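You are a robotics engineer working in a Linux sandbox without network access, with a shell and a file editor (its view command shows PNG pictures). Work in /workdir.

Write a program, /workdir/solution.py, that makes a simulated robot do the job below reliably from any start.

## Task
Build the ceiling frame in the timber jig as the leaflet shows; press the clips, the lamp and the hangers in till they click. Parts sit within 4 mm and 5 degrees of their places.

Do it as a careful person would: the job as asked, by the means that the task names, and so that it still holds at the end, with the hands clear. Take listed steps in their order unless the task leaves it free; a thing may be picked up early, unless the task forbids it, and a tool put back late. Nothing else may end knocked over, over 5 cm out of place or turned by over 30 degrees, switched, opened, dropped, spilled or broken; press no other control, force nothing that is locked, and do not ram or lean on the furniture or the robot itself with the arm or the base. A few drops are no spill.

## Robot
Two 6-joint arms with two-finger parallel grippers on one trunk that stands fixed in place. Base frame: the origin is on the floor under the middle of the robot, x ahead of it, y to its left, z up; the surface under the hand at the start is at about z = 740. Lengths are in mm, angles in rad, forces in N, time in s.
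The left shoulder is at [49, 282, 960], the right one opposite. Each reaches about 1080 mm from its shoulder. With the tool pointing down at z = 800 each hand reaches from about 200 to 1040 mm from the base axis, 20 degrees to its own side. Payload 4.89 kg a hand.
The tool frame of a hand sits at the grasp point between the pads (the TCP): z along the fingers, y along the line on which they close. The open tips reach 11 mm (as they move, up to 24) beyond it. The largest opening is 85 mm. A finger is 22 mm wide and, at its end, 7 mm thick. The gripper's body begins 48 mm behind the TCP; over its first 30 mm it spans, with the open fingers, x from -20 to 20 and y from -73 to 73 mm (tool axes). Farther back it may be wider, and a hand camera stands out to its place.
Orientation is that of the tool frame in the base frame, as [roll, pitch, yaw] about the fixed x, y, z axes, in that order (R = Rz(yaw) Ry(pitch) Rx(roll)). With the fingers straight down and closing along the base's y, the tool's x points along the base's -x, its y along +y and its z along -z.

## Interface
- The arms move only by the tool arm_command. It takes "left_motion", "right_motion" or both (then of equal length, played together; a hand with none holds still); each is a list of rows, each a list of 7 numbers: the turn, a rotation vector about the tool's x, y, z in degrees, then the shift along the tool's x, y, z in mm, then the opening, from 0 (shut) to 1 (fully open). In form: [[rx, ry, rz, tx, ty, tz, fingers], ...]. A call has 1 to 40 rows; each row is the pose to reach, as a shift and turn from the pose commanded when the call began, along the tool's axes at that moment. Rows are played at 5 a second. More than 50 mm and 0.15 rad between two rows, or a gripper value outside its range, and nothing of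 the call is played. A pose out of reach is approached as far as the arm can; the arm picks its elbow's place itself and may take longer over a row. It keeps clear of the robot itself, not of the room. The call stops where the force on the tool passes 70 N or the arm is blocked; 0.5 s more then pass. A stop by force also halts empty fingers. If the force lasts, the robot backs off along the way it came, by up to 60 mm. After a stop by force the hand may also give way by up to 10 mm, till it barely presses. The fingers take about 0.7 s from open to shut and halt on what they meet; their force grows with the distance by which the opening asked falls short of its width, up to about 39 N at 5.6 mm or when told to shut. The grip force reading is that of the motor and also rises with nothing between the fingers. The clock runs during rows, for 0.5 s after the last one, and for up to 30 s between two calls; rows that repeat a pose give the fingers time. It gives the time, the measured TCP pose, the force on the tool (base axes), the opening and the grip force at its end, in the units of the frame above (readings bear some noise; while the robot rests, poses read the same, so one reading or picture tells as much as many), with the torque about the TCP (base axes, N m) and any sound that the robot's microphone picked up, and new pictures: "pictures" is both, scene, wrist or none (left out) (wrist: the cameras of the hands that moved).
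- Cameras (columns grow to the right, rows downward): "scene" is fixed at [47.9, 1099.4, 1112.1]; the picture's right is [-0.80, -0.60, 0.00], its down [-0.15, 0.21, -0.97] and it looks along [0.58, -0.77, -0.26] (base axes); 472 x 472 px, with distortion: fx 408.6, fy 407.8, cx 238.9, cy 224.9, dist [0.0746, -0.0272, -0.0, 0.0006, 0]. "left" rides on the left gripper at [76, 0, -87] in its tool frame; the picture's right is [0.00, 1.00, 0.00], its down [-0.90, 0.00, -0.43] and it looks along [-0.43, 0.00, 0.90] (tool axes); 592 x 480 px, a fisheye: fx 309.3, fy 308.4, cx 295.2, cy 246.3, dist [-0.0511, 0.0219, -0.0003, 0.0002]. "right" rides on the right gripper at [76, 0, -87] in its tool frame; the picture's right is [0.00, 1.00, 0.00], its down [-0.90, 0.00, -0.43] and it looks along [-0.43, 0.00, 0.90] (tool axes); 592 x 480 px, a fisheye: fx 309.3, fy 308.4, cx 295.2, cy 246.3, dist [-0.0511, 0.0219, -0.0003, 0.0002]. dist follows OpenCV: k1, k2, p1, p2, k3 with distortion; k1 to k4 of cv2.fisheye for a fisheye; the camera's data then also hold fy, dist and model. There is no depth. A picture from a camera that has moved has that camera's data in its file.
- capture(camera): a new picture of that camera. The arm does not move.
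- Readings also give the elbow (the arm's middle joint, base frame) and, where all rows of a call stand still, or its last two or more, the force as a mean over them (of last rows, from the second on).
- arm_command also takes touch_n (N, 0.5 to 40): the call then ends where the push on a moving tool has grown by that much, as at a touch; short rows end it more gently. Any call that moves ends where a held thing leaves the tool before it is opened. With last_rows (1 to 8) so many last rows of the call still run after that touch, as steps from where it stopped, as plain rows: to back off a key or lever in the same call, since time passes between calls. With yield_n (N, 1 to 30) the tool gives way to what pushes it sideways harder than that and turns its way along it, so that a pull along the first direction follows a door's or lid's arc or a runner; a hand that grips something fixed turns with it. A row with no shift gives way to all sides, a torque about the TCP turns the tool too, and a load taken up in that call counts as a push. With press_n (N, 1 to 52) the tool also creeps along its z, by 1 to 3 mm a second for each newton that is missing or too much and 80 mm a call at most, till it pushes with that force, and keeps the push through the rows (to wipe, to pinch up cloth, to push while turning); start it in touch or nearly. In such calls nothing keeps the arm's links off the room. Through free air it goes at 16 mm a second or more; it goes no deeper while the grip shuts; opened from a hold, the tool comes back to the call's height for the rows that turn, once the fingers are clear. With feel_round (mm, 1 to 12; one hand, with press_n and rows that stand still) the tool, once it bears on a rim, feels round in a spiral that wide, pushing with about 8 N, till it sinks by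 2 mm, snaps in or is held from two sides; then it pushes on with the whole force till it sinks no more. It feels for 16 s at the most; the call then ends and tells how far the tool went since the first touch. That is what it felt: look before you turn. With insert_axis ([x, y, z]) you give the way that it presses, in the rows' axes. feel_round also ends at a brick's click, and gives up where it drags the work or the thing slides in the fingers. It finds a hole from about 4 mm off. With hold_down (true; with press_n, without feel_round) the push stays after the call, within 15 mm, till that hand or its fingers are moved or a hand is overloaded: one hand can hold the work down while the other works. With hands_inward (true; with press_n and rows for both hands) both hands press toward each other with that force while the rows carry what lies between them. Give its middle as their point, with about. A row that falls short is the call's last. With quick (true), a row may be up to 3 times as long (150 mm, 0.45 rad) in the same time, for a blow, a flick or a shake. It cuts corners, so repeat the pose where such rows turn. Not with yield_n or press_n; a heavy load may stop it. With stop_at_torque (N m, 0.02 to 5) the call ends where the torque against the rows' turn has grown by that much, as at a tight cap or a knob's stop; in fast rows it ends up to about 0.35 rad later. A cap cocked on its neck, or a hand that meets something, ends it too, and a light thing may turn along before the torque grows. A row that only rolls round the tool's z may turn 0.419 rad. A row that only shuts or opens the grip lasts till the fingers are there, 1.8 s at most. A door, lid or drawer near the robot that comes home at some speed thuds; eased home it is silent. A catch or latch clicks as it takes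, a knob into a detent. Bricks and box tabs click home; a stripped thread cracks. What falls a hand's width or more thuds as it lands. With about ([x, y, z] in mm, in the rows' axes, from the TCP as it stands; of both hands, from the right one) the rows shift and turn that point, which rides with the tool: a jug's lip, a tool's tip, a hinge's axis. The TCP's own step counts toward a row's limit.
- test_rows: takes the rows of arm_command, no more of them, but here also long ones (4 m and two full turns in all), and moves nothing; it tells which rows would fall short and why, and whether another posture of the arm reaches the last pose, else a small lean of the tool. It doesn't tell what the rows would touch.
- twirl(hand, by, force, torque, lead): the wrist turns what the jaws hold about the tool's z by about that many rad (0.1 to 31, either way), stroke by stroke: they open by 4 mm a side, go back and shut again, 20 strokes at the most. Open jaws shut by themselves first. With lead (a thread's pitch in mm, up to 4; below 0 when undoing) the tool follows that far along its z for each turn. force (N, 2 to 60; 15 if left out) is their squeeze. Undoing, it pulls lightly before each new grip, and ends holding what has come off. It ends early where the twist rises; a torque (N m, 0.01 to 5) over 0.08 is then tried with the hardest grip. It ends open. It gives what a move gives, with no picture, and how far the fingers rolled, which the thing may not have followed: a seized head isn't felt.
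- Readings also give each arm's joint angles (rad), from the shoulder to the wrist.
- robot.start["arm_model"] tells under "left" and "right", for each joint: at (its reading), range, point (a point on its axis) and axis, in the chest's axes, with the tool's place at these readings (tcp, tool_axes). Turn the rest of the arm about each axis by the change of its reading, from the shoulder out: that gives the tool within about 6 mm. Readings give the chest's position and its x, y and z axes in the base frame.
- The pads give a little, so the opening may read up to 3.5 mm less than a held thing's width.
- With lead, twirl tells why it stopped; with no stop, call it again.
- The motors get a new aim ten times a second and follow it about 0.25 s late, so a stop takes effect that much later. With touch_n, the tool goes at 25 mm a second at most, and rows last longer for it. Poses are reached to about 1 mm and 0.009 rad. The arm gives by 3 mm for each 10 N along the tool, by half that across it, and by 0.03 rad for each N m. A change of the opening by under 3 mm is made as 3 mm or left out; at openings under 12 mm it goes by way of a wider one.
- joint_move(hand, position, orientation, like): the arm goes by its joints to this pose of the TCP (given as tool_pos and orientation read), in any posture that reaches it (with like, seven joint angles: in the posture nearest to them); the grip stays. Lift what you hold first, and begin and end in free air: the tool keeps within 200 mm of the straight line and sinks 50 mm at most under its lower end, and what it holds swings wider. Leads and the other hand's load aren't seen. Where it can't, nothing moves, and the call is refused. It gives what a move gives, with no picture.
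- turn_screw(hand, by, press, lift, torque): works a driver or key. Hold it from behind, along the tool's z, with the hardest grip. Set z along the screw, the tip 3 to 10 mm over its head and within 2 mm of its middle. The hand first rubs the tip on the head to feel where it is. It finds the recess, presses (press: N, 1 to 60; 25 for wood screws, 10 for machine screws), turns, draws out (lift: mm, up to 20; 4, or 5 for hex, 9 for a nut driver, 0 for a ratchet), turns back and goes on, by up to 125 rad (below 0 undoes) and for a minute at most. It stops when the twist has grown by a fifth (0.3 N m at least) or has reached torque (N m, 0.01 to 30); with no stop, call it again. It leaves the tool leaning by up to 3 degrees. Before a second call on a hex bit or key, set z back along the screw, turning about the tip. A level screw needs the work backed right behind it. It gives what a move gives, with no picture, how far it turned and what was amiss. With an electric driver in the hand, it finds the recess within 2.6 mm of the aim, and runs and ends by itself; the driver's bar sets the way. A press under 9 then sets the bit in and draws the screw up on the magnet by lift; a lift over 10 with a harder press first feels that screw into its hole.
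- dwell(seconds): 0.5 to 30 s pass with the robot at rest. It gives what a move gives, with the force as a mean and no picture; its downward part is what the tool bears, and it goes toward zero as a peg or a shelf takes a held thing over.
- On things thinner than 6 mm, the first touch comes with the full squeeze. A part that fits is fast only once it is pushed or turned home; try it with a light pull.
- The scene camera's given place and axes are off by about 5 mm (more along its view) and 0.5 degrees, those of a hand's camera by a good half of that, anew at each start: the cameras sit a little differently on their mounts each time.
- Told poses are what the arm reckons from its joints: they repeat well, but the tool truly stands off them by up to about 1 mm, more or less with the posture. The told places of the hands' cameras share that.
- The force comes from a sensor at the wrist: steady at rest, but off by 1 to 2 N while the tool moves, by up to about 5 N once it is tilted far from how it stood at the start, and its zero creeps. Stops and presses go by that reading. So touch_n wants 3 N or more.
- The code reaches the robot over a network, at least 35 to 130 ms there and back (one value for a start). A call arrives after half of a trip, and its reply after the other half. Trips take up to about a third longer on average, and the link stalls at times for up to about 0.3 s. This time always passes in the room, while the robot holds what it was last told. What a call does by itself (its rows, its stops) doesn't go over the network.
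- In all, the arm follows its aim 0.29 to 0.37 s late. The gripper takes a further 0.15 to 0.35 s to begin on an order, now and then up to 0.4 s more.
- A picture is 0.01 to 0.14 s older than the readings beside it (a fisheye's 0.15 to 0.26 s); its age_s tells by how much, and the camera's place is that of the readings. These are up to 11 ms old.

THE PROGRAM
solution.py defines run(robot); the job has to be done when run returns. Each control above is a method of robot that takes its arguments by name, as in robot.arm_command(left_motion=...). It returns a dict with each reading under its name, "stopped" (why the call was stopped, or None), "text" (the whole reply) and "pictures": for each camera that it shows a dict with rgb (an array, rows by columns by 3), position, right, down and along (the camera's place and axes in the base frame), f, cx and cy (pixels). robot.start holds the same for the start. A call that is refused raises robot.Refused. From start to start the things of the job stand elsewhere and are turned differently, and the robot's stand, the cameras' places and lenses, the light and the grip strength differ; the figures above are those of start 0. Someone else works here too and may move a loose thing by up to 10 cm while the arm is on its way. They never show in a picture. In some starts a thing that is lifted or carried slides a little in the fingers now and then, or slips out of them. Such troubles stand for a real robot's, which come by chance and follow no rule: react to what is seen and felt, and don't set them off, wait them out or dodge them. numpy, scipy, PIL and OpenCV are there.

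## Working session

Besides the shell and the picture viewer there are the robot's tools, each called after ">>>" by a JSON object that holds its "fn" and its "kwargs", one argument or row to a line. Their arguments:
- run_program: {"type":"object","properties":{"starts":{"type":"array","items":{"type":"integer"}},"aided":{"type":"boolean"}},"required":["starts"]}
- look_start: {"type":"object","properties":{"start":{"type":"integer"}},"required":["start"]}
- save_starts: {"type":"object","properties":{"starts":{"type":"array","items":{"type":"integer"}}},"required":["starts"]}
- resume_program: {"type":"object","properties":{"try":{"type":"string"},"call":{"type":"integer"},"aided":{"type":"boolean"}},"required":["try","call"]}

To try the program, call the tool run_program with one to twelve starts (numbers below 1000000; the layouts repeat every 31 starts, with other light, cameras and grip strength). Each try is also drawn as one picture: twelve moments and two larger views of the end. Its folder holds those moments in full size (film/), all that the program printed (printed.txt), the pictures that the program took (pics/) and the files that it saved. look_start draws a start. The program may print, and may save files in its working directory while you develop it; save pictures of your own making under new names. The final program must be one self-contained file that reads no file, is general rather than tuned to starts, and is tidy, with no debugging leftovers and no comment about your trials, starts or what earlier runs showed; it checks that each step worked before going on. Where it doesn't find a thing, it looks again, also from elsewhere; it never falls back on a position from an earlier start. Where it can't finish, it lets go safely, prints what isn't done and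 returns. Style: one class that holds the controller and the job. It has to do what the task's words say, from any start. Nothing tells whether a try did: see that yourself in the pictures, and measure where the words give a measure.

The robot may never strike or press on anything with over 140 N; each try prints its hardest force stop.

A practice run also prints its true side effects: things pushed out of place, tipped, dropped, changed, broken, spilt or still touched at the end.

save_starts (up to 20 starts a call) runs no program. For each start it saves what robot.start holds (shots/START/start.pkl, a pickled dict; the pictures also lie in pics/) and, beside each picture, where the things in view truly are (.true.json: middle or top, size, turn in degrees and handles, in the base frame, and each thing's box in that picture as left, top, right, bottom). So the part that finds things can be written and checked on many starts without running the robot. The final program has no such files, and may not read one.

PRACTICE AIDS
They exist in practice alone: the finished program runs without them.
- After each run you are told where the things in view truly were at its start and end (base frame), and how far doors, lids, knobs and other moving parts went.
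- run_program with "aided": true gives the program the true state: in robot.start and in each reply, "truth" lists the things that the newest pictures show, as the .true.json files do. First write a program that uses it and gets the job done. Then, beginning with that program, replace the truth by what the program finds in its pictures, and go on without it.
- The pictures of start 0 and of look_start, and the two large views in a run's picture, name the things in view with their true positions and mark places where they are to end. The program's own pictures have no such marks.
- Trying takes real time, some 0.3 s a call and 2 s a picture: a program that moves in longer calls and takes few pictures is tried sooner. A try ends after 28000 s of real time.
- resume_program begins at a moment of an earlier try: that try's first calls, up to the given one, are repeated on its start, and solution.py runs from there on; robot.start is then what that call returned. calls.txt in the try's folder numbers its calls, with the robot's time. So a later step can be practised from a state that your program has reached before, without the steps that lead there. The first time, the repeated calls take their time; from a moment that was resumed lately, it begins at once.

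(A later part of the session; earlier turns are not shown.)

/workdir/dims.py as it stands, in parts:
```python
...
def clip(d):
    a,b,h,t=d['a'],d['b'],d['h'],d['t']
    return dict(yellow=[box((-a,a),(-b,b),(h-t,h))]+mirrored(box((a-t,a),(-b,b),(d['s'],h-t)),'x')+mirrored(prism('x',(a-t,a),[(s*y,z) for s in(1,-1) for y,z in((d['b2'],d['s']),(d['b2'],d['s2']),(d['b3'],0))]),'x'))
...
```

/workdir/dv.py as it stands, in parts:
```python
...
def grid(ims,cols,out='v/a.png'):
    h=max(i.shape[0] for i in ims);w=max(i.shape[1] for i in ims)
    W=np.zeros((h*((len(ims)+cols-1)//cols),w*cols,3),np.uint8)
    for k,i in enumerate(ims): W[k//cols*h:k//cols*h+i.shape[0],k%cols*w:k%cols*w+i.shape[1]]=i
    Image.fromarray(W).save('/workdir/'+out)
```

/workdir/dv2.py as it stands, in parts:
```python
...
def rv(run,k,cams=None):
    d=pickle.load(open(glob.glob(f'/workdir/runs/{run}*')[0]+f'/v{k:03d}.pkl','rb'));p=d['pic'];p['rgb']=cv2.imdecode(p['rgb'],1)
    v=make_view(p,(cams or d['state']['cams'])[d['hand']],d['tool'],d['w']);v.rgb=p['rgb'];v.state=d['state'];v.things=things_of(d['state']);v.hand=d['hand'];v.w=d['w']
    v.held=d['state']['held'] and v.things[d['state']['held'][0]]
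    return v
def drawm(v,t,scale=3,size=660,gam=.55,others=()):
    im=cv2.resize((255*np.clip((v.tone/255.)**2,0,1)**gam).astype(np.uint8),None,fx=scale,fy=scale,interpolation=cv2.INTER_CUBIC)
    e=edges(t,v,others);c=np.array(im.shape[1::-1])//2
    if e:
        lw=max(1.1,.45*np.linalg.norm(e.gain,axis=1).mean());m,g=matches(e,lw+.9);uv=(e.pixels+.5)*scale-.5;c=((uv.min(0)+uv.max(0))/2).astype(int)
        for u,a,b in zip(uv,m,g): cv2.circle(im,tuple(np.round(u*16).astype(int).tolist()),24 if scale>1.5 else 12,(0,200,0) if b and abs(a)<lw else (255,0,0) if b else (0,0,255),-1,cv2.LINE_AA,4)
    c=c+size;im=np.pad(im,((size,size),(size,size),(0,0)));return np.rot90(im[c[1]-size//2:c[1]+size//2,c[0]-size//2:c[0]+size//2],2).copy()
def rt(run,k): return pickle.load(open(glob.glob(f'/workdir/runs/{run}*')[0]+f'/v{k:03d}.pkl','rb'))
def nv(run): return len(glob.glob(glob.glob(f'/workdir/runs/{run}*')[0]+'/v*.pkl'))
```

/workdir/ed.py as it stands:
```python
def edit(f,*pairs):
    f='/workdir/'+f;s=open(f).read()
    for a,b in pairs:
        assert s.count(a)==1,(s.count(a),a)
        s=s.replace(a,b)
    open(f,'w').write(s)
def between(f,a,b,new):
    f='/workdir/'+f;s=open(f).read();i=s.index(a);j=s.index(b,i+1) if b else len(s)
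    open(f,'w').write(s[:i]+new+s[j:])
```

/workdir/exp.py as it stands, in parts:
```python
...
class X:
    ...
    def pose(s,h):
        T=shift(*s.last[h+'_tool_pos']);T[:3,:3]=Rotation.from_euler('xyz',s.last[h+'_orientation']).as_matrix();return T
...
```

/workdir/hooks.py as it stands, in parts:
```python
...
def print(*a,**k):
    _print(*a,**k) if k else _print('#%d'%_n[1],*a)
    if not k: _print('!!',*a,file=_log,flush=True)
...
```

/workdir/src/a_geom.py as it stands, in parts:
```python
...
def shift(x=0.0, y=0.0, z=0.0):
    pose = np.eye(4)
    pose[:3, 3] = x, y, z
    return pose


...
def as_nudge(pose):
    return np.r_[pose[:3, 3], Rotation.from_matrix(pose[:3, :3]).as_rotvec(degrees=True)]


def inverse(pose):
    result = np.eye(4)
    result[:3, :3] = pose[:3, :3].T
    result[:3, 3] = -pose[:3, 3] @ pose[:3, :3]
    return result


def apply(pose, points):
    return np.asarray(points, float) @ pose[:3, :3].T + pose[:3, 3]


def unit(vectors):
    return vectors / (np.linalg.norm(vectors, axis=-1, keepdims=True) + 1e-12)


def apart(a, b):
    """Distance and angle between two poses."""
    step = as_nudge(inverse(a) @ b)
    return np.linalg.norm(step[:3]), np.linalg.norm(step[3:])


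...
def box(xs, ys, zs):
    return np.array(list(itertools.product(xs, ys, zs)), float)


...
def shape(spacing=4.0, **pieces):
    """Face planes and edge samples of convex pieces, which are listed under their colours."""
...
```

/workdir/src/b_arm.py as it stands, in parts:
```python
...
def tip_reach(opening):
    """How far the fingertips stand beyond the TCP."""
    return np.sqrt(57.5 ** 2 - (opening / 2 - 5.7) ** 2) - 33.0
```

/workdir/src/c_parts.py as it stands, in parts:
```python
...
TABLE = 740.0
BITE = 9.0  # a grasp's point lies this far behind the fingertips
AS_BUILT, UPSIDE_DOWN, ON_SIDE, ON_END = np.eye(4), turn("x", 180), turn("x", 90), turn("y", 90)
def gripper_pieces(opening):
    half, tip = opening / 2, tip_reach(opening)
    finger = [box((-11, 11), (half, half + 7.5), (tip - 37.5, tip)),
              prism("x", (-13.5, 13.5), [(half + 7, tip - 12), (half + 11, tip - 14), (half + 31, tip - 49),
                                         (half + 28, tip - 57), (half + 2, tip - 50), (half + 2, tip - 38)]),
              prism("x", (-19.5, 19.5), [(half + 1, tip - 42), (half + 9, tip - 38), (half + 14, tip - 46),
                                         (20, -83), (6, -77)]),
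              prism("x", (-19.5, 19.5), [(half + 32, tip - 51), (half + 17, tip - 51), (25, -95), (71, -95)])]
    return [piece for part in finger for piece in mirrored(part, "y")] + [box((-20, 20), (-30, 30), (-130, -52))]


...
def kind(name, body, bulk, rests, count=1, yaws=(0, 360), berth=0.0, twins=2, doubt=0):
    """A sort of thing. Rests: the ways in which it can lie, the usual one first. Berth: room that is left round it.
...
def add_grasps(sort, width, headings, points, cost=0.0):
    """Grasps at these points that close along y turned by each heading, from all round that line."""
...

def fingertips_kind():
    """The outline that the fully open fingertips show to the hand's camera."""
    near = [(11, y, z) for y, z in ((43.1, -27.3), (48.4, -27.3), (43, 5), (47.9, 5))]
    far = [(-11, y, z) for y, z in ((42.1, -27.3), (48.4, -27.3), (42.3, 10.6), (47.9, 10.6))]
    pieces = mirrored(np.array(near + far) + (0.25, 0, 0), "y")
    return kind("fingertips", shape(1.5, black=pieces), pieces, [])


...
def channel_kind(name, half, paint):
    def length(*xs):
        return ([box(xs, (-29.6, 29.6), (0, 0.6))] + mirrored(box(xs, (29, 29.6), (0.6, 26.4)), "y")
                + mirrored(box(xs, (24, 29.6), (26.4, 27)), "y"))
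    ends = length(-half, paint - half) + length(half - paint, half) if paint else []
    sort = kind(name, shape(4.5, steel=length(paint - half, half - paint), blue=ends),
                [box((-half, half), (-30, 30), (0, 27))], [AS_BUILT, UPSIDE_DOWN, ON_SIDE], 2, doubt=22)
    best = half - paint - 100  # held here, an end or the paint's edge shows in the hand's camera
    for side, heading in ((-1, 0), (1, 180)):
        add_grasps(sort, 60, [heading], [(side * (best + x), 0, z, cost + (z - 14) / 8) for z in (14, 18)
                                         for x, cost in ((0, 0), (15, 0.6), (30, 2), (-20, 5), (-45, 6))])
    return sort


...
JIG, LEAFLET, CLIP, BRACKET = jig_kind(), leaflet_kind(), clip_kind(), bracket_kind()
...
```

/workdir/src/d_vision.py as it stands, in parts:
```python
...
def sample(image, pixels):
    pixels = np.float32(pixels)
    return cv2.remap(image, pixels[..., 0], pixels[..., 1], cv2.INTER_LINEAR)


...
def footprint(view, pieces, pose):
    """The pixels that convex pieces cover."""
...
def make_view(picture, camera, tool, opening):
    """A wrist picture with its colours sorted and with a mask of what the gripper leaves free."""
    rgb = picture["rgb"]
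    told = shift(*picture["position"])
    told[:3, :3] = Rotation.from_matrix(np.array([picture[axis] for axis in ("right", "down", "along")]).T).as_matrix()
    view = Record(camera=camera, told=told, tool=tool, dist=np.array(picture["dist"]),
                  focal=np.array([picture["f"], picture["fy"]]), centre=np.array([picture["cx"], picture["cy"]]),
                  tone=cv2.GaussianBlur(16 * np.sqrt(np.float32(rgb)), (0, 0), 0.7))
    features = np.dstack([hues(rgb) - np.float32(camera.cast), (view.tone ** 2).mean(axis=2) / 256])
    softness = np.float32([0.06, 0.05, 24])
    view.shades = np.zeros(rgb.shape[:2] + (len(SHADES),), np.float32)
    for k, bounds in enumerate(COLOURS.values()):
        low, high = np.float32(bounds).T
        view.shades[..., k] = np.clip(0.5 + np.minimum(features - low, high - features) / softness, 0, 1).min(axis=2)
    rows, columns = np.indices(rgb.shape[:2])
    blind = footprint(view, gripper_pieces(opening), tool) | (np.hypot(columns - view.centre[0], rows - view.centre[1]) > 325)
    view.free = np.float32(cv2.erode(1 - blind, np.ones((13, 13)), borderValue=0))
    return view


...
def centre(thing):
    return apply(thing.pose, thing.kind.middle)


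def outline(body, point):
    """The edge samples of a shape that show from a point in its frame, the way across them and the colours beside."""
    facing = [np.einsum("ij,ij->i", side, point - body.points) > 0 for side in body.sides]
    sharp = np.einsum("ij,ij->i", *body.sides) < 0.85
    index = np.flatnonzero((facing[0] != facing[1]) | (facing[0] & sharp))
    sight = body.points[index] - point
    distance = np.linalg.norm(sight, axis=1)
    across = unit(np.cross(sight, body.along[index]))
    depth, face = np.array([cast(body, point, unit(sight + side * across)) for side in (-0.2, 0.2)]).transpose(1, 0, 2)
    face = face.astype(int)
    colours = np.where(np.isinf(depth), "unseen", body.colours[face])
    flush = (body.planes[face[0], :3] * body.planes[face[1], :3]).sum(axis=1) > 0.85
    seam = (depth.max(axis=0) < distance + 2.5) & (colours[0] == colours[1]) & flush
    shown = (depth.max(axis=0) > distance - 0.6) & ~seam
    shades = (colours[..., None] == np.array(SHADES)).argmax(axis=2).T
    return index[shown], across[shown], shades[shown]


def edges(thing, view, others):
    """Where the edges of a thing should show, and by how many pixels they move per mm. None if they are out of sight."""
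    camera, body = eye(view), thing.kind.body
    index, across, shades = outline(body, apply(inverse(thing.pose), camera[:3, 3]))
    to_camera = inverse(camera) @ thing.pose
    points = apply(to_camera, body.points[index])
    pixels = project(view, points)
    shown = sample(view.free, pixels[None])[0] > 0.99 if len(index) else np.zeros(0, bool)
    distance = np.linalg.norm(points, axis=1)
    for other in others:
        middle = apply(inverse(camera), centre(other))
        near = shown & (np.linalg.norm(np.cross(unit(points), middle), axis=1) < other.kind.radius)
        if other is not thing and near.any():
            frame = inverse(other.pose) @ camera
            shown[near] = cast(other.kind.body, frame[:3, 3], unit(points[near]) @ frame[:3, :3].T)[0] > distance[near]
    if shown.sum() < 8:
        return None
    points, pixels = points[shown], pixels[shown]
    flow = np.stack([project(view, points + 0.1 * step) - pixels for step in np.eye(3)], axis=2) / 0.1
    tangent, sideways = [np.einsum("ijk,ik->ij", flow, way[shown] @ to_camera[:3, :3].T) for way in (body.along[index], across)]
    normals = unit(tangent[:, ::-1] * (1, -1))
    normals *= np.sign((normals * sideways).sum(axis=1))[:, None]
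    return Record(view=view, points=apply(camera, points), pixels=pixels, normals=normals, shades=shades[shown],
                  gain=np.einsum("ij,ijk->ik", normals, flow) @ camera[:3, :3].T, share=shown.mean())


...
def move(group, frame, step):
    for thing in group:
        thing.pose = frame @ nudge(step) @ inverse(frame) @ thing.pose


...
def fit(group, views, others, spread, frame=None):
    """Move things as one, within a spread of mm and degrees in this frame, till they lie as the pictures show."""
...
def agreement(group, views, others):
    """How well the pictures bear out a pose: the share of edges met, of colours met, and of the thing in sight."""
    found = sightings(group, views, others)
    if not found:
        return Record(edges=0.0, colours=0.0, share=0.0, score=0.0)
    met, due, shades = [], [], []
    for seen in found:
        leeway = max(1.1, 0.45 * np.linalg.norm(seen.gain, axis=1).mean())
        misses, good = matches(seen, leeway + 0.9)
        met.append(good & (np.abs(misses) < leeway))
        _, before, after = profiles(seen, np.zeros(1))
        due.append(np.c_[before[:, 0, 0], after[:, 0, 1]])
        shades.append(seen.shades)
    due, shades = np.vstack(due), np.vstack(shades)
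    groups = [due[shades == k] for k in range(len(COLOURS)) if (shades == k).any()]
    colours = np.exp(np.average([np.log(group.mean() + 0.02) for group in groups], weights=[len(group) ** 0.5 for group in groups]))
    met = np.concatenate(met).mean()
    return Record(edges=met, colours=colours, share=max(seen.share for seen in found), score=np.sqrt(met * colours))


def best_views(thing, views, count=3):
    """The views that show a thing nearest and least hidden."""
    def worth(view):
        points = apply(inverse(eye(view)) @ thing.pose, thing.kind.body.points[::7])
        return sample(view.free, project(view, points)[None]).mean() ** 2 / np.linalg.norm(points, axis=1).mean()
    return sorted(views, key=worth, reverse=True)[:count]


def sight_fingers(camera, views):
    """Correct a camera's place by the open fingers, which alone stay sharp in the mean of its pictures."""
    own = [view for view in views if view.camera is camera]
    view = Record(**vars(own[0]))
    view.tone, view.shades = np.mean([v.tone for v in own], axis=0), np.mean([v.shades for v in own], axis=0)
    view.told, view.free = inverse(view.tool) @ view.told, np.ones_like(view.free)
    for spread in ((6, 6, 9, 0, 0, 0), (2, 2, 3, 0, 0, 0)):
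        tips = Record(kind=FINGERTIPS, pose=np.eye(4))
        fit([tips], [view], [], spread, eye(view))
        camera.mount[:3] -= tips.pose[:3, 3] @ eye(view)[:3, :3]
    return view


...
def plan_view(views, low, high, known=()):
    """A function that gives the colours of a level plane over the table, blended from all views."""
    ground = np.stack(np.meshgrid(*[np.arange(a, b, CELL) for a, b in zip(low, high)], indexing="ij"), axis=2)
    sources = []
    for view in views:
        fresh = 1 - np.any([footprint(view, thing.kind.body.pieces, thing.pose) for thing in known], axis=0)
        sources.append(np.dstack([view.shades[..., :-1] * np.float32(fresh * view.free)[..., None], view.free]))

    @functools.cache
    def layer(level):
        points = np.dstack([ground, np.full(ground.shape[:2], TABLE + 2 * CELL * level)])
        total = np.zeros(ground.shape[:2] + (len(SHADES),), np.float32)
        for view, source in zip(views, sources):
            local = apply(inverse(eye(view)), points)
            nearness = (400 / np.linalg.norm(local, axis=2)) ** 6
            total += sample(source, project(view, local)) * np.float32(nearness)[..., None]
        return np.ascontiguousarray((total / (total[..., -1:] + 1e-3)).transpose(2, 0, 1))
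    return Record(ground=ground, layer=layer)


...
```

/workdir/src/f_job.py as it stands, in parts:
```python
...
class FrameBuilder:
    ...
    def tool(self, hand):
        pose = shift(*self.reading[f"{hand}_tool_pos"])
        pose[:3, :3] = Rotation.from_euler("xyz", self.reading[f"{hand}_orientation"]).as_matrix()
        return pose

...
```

View /workdir/v/a.png

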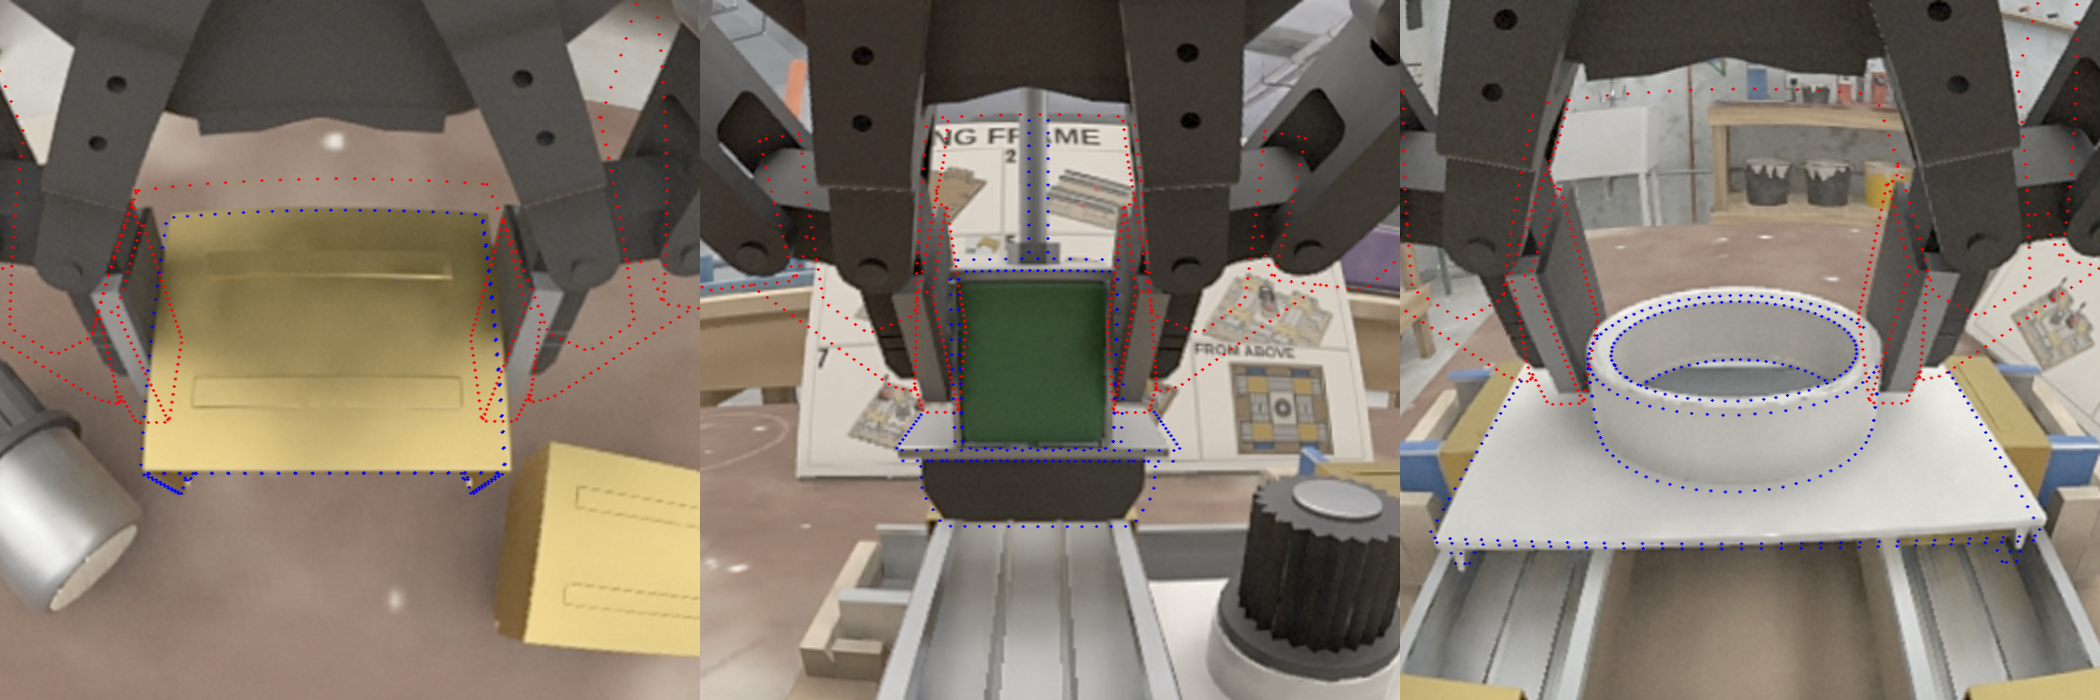

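```bash
cd /workdir; export OMP_NUM_THREADS=1 OPENBLAS_NUM_THREADS=1; cat > e1.py <<'E'
from ed import *
edit('src/c_parts.py',
('''def fingertips_kind():''','''@functools.cache
def gripper_kind(opening):
    pieces = gripper_pieces(opening)
    return kind("gripper", shape(50, black=pieces), pieces, [])


def fingertips_kind():'''),
('''+ [box((-20, 20), (-30, 30), (-130, -52))]''','''+ [box((-20, 20), (-30, 30), (-130, -55))]'''))
between('src/c_parts.py','''    best = half - paint - 100''','''    return sort''',
'''    add_grasps(sort, 60, (0, 180), [(x, 0, z, (x / 50) ** 2 + (z - 14) / 8)
                                    for x in (-70, -40, -20, 0, 20, 40, 70) for z in (14, 18)])
    for grasp in sort.grasps:  # a hold is better if an end, or the paint's edge, shows in the hand's camera
        x, _, z = (apply(inverse(grasp.pose), [(half - paint, 0, 0), (paint - half, 0, 0)]) - LENS).T
        grasp.cost += 0 if (np.abs(np.degrees(np.arctan2(x, z)) + 19) < 35).any() else 4
''')
edit('src/c_parts.py',('''BITE = 9.0''','''LENS = np.array([76.0, 0.0, -87.0])  # the hand's camera in the tool frame
BITE = 9.0'''))
edit('src/d_vision.py',
('''    blind = footprint(view, gripper_pieces(opening), tool) | (np.hypot(columns - view.centre[0], rows - view.centre[1]) > 325)
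    view.free = np.float32(cv2.erode(1 - blind, np.ones((13, 13)), borderValue=0))
''','''    lit = np.uint8(np.hypot(columns - view.centre[0], rows - view.centre[1]) < 325)
    view.lit, view.free = [np.float32(cv2.erode(mask, np.ones((13, 13)), borderValue=0))
                           for mask in (lit, lit & ~footprint(view, gripper_pieces(opening), tool))]
    view.gripper = [Record(kind=gripper_kind(round(opening + 0.5)), pose=tool)]
'''),
('''    shown = sample(view.free, pixels[None])[0] > 0.99''','''    shown = sample(view.lit, pixels[None])[0] > 0.99'''),
('''    for other in others:
        middle =''','''    for other in [*others, *view.gripper]:
        middle ='''),
('''    index = np.flatnonzero((facing[0] != facing[1]) | (facing[0] & sharp))
''','''    broadside = np.linalg.norm(np.cross(unit(body.points - point), body.along), axis=1)
    spaced = np.arange(len(broadside)) * 0.618 % 1 < 1.2 * broadside
    index = np.flatnonzero(((facing[0] != facing[1]) | (facing[0] & sharp)) & spaced)
'''),
('''    view.told, view.free = inverse(view.tool) @ view.told, np.ones_like(view.free)''','''    view.told, view.gripper = inverse(view.tool) @ view.told, []'''),
('''    colours = np.exp(np.average([np.log(group.mean() + 0.02) for group in groups], weights=[len(group) ** 0.5 for group in groups]))
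''','''    weights = np.sqrt([len(group) for group in groups])
    colours = np.exp(weights @ np.log([group.mean() + 0.02 for group in groups]) / max(weights.sum(), 1))
'''))
E
python e1.py; cat > t34.py <<'E'
from dv2 import *
import os
def inhand(t,v,pads):
    P=t.pose;down=-pads[2,:3]
    def attempt(starts,spread):
        R=[]
        for s in starts:
            t.pose=P;move([t],pads,s);fit([t],[v],[],spread,pads);e=fit([t],[v],[],(2,1.5,2,1.5,2,1.5),pads).edges
            d=as_nudge(inverse(pads)@t.pose@inverse(P)@pads);R.append((e-.003*(np.linalg.norm(d[:3])+np.linalg.norm(d[3:])),e,t.pose))
        return R
    R=attempt([(*(down*d),0,a,0) for d,a in((0,0),(3,0),(6,0),(9,0),(4,5),(4,-5))],(4,3,4,1.5,4,2));w=0
    if max(r[1] for r in R)<.55:
        R+=attempt([(x,0,z,0,a,0) for x,z in((0,0),(0,-8),(0,8),(8,0),(-8,0)) for a in(-16,-8,0,8,16)],(5,3,5,1.5,5,2));w=1
    R.sort(key=lambda r:-r[0]);t.pose=R[0][2]
    alt=max([r[1] for r in R if sum(apart(r[2],t.pose))>4]+[0])
    return R[0][1],alt,w
for run in sys.argv[1:]:
  last=None
  for k in range(8,nv(run)):
    v=rv(run,k)
    if not v.held: last=None;continue
    t=v.held;tr=rt(run,k)['truth'];q=min([x for x in tr if x['name']==t.kind.name],key=lambda x:np.linalg.norm(x['centre']-centre(t)))
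    true=apply(inverse(v.tool),q['centre'])
    if last is None: off=v.state['held'][1];bias=apply(off,t.kind.middle)-true;prev=true
    last=1;pads=v.tool@shift(z=tip_reach(v.w)-BITE);t.pose=v.tool@off;t0=time.time();e,alt,w=inhand(t,v,pads);off=inverse(v.tool)@t.pose
    err=apply(off,t.kind.middle)-true-bias;dt=np.degrees(np.arccos(t.pose[2,2].clip(-1,1)))-q['tilt']
    if np.abs(err).max()>2.2 or abs(dt)>2 or e<.6 or e-alt<.08 or np.abs(true-prev).max()>2.8: print(run[-7:],k,t.kind.name[:6],'moved',(true-prev).round(),'err',err.round(1),'dtilt %.0f'%dt,'e%.2f alt%.2f'%(e,alt),'W'*w,'%.1fs'%(time.time()-t0))
    prev=true
E
python t34.py 013_start4 013_start9 > o1 & python t34.py 013_start10 013_start8 | head -48 > o2; wait; cat o1 o2
```

```text
_start4 9 long c moved [0. 0. 0.] err [-0.   0.2 -0.8] dtilt 0 e0.82 alt0.74  0.6s
_start4 10 long c moved [0. 0. 0.] err [-0.4 -0.9 -1.6] dtilt 0 e0.77 alt0.72  0.6s
_start4 13 long c moved [0. 0. 0.] err [-0.   0.1 -0.8] dtilt 0 e0.77 alt0.72  0.6s
_start4 26 cross  moved [ 1. -1.  7.] err [ 0.3  1.  -0.8] dtilt 0 e0.81 alt0.58  0.3s
_start4 34 cross  moved [3. 0. 7.] err [-2.  -0.3  0. ] dtilt -0 e0.69 alt0.46  0.3s
_start4 38 cross  moved [0. 1. 3.] err [-0.1 -0.1  0.8] dtilt -0 e0.82 alt0.45  0.2s
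_start4 48 lamp b moved [0. 0. 0.] err [-0.  -0.7  0.5] dtilt 0 e0.64 alt0.61  0.8s
_start4 62 ceilin moved [0. 0. 0.] err [-1.6 -0.6  2.4] dtilt 0 e0.91 alt0.74  0.4s
_start4 63 ceilin moved [-1. -1.  0.] err [-0.1  1.5  3.4] dtilt 1 e0.83 alt0.80  0.4s
_start4 66 ceilin moved [0. 0. 0.] err [-2.3 -1.3  5.1] dtilt 5 e0.88 alt0.85  0.4s
_start4 67 ceilin moved [ 0. -0.  1.] err [-1.8  0.5  3.5] dtilt 5 e0.67 alt0.67  0.4s
_start9 10 long c moved [-1. -1.  7.] err [ 1.4  1.  -0.7] dtilt 0 e0.79 alt0.00  0.6s
_start9 21 long c moved [-2. -1. -1.] err [ 2.3  1.4 -0.7] dtilt 0 e0.72 alt0.60  0.6s
_start9 49 cross  moved [0. 2. 3.] err [ 1.4 -1.6 -0.5] dtilt -1 e0.93 alt0.74  0.3s
_start9 51 cross  moved [ 2.  0. -1.] err [-0.7 -2.5  1.1] dtilt -3 e0.69 alt0.62  0.3s
_start9 52 cross  moved [ 11.  -1. -23.] err [-9.1 -1.4 25.3] dtilt 2 e0.58 alt0.56 W 1.3s
_start9 53 cross  moved [-0.  0. -0.] err [-10.2  -1.7  27.1] dtilt 1 e0.58 alt0.54  0.3s
_start9 54 cross  moved [ 1.  0. -0.] err [-11.3  -1.9  27.3] dtilt 0 e0.55 alt0.53 W 1.4s
_start9 55 cross  moved [-0.  0. -1.] err [-11.1  -2.   28.1] dtilt 1 e0.58 alt0.58  0.3s
_start9 67 lamp b moved [0. 0. 0.] err [-0.2 -1.3  0.6] dtilt 2 e0.71 alt0.68  0.7s
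_start9 68 lamp b moved [-0. -1. -1.] err [-0.1 -0.7  1.4] dtilt 1 e0.69 alt0.63  0.7s
_start9 72 spot l moved [ 0. -0.  1.] err [ 1.9 -0.7 -2.3] dtilt -1 e0.79 alt0.68  0.4s
_start9 82 ceilin moved [0. 0. 0.] err [-1.  -0.   2.7] dtilt 0 e0.89 alt0.78  0.3s
_start9 83 ceilin moved [-1. -0.  1.] err [0.6 0.2 3.5] dtilt 0 e0.87 alt0.84  0.4s
_start9 84 ceilin moved [-5. -0. -5.] err [-0.1  0.6  4.1] dtilt -0 e0.88 alt0.38  0.3s
start10 10 long c moved [ 1. -0. -0.] err [-0.9  0.3 -0.4] dtilt 0 e0.85 alt0.83  0.6s
start10 11 long c moved [-0. -0.  0.] err [-0.7  0.4 -0.3] dtilt -0 e0.82 alt0.82  0.6s
start10 13 long c moved [ 0. -1. -1.] err [-1.   0.3  0.6] dtilt -0 e0.79 alt0.81  0.6s
start10 19 long c moved [1. 1. 0.] err [-0.7 -2.9 -0.7] dtilt 0 e0.81 alt0.67  0.6s
start10 23 blue-e moved [-0. -0.  6.] err [-0.6  0.6  0.4] dtilt -1 e0.81 alt0.00  0.9s
start10 26 blue-e moved [0. 0. 0.] err [-0.   0.2 -0.6] dtilt 0 e0.75 alt0.69  0.8s
start10 31 cross  moved [ 1. -1.  3.] err [0.5 1.  0.4] dtilt 1 e0.87 alt0.71  0.3s
start10 46 lamp b moved [0. 0. 0.] err [-0.5  0.3 -1.2] dtilt 1 e0.62 alt0.56  0.6s
start10 47 lamp b moved [0. 0. 1.] err [ 0.3 -2.1 -1.5] dtilt 2 e0.57 alt0.48  0.7s
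start10 48 lamp b moved [0. 0. 0.] err [ 0.7 -2.1 -0.6] dtilt 2 e0.62 alt0.60  0.7s
start10 51 lamp b moved [0. 0. 0.] err [ 0.8 -1.5 -0.7] dtilt 1 e0.66 alt0.62  0.6s
_start8 15 long c moved [-0.  0.  0.] err [-0.2 -2.1  0.8] dtilt 0 e0.77 alt0.73  0.6s
_start8 16 long c moved [0. 0. 0.] err [-0.4 -2.4  0. ] dtilt 0 e0.77 alt0.63  0.6s
_start8 18 long c moved [-1.  1. -1.] err [-0.1 -2.3  0.9] dtilt 1 e0.74 alt0.56  0.6s
_start8 42 cross  moved [-1.  0.  5.] err [ 2.2  0.2 -1.1] dtilt -1 e0.96 alt0.67  0.3s
_start8 53 spot l moved [-0.  0. -0.] err [-2.6  1.8 -2.3] dtilt 0 e0.75 alt0.58  0.3s
_start8 57 ceilin moved [-2. -1.  4.] err [ 1.3  0.7 -3.4] dtilt -0 e0.76 alt0.73  0.4s
_start8 58 ceilin moved [-5. -0. -4.] err [ 0.6  1.5 -1.1] dtilt -1 e0.79 alt0.37  0.3s
_start8 59 ceilin moved [ 0. -0.  0.] err [-1.   1.5  2.8] dtilt 4 e0.83 alt0.82  0.3s
_start8 60 ceilin moved [ 1. -0. -2.] err [-2.6  1.9  6.1] dtilt 2 e0.84 alt0.77  0.3s
_start8 61 ceilin moved [-0.  0.  1.] err [-2.6  1.5  3.2] dtilt 4 e0.83 alt0.80  0.3s
_start8 62 ceilin moved [ 1.  0. -3.] err [-4.2  0.9  6.9] dtilt 9 e0.86 alt0.84  0.3s
_start8 63 ceilin moved [-0. -1.  1.] err [-4.2  1.7  6.3] dtilt 8 e0.80 alt0.74  0.3s
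_start8 68 ceilin moved [ 3. -0.  3.] err [-0.8  0.7  0.5] dtilt -1 e0.89 alt0.82  0.4s
_start8 77 ceilin moved [0. 0. 0.] err [ 0.2 -1.1  0.1] dtilt -1 e0.80 alt0.78  0.3s
_start8 78 ceilin moved [ 2. -1.  5.] err [-0.1  0.8 -0.4] dtilt -1 e0.83 alt0.75  0.3s
_start8 82 ceilin moved [ 0. -0.  0.] err [-0.7  1.1  0.6] dtilt -1 e0.84 alt0.77  0.3s
_start8 83 ceilin moved [-0.  1. -0.] err [-0.6  0.6  1.2] dtilt -1 e0.85 alt0.78  0.3s
_start8 87 ceilin moved [0. 0. 0.] err [-1.2 -0.7  2.4] dtilt 0 e0.81 alt0.67  0.3s
```

```bash
cd /workdir; export OMP_NUM_THREADS=1 OPENBLAS_NUM_THREADS=1; cat > t35.py <<'E'
from dv2 import *
ims=[]
for a in sys.argv[1:]:
    run,k=a.split(':');v=rv(run,int(k));t=v.held;pads=v.tool@shift(z=tip_reach(v.w)-BITE);fit([t],[v],[],(1,2,1,.5,1,.5),pads)
    ims.append(drawm(v,t,3.2,660,.6))
grid(ims,3)
E
python t35.py 013_start4:62 013_start4:66 013_start9:82 013_start8:56 013_start4:63 013_start4:67
```

```text
(no output)
```

View /workdir/v/a.png

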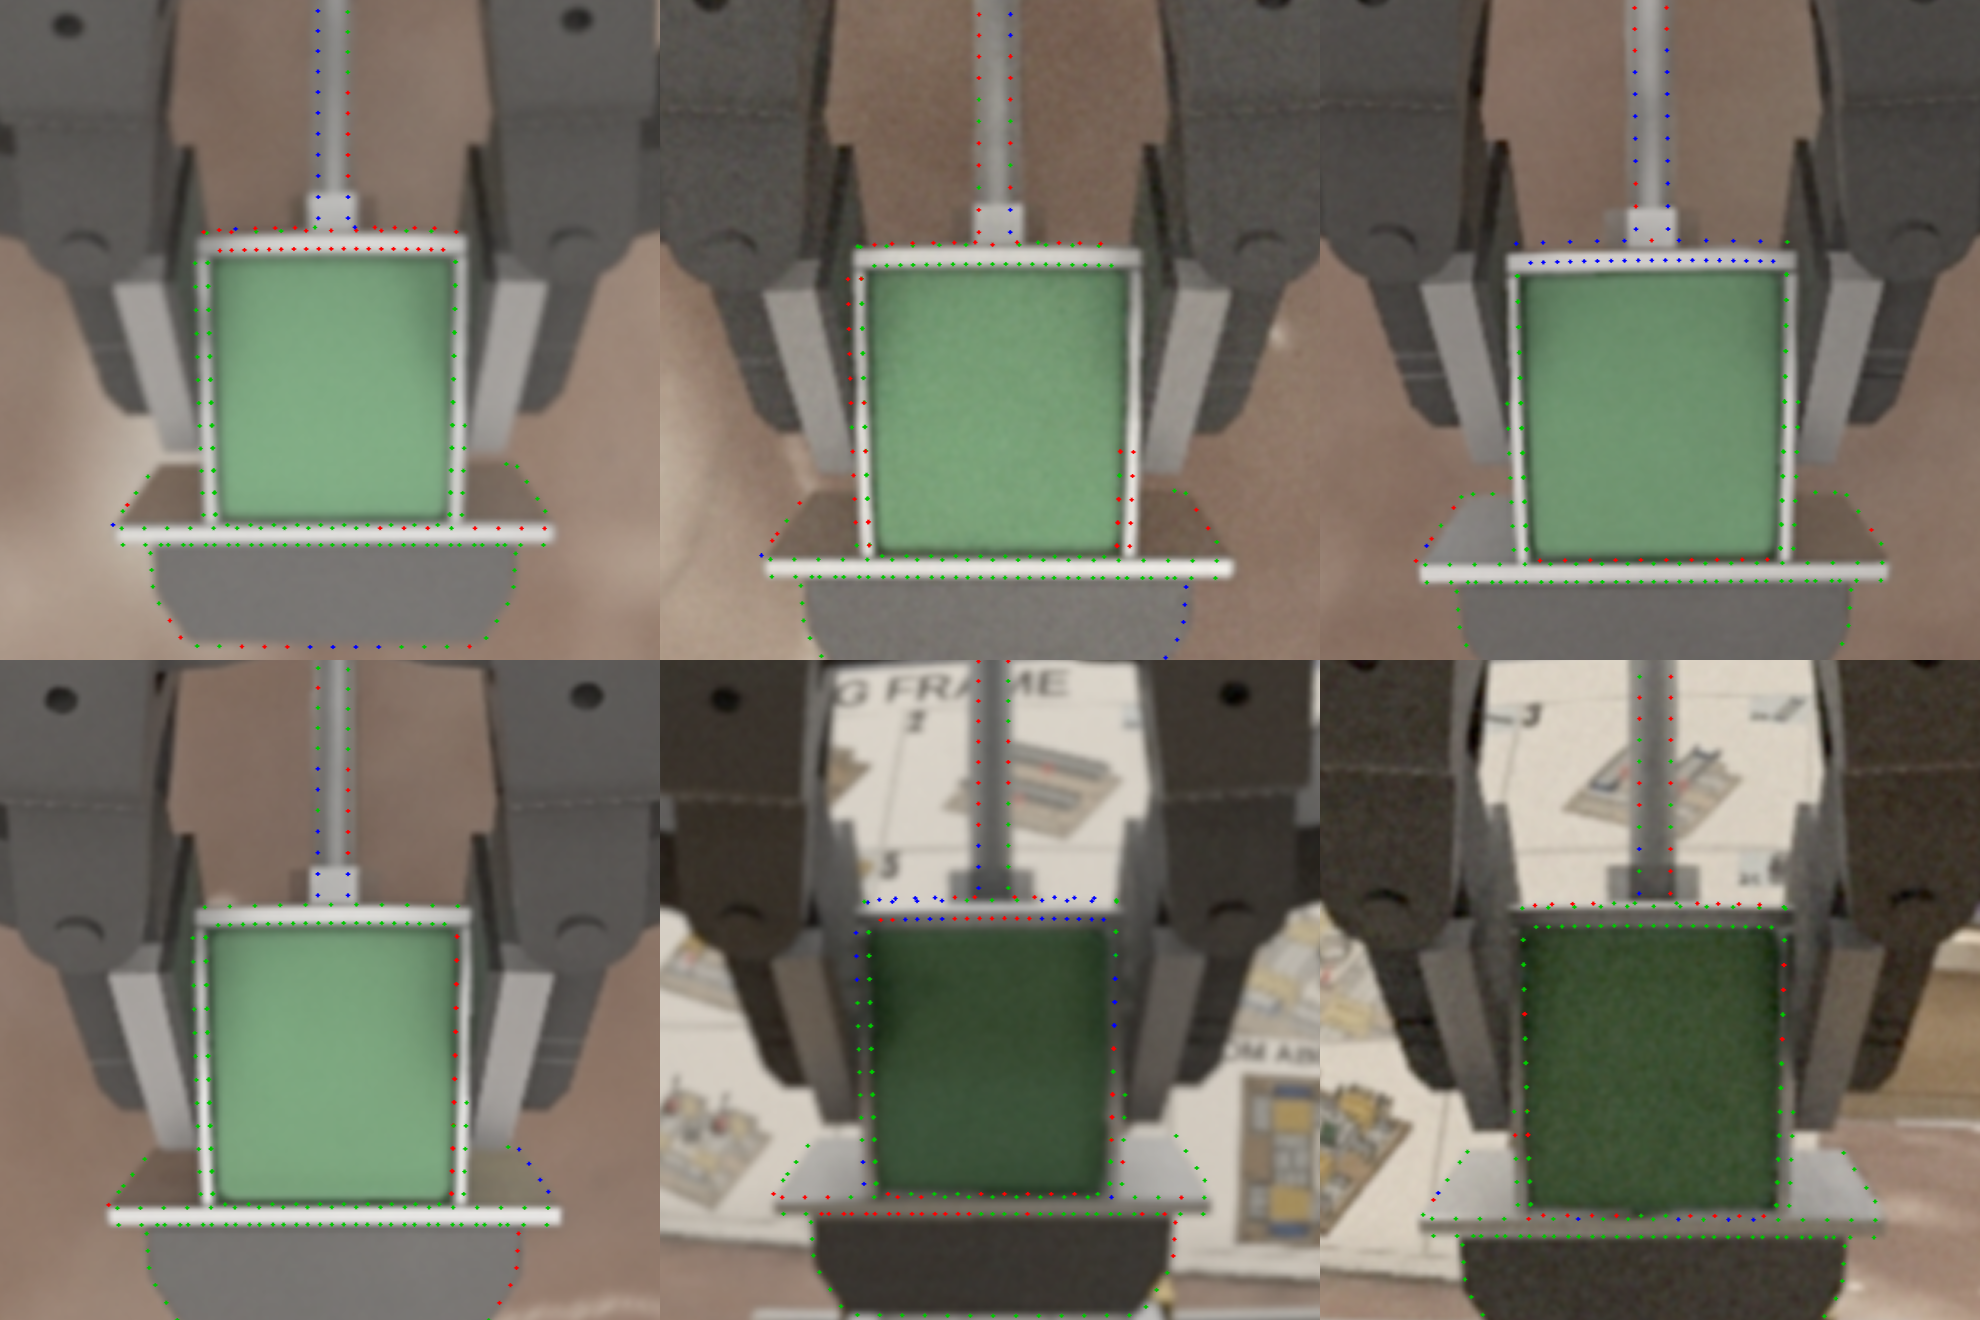

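```bash
cd /workdir; export OMP_NUM_THREADS=1 OPENBLAS_NUM_THREADS=1; cat > t36.py <<'E'
from dv2 import *
ims=[]
for a in sys.argv[1:]:
    run,k=a.split(':');v=rv(run,int(k));t=v.held
    if t: pads=v.tool@shift(z=tip_reach(v.w)-BITE);fit([t],[v],[],(2,2,2,1,1,3),pads);fit([t],[v],[],(1,1,1,1,1,1),pads)
    else: t=[t for t in v.things if t.kind is BRACKET][0];fit([t],[v],[],(5,5,1,0,0,5))
    ims.append(drawm(v,t,2.2,660,1.6))
grid(ims,3)
E
python t36.py 013_start4:48 013_start9:67 013_start10:46 013_start10:45 013_start8:45 013_start8:47
```

```text
(no output)
```

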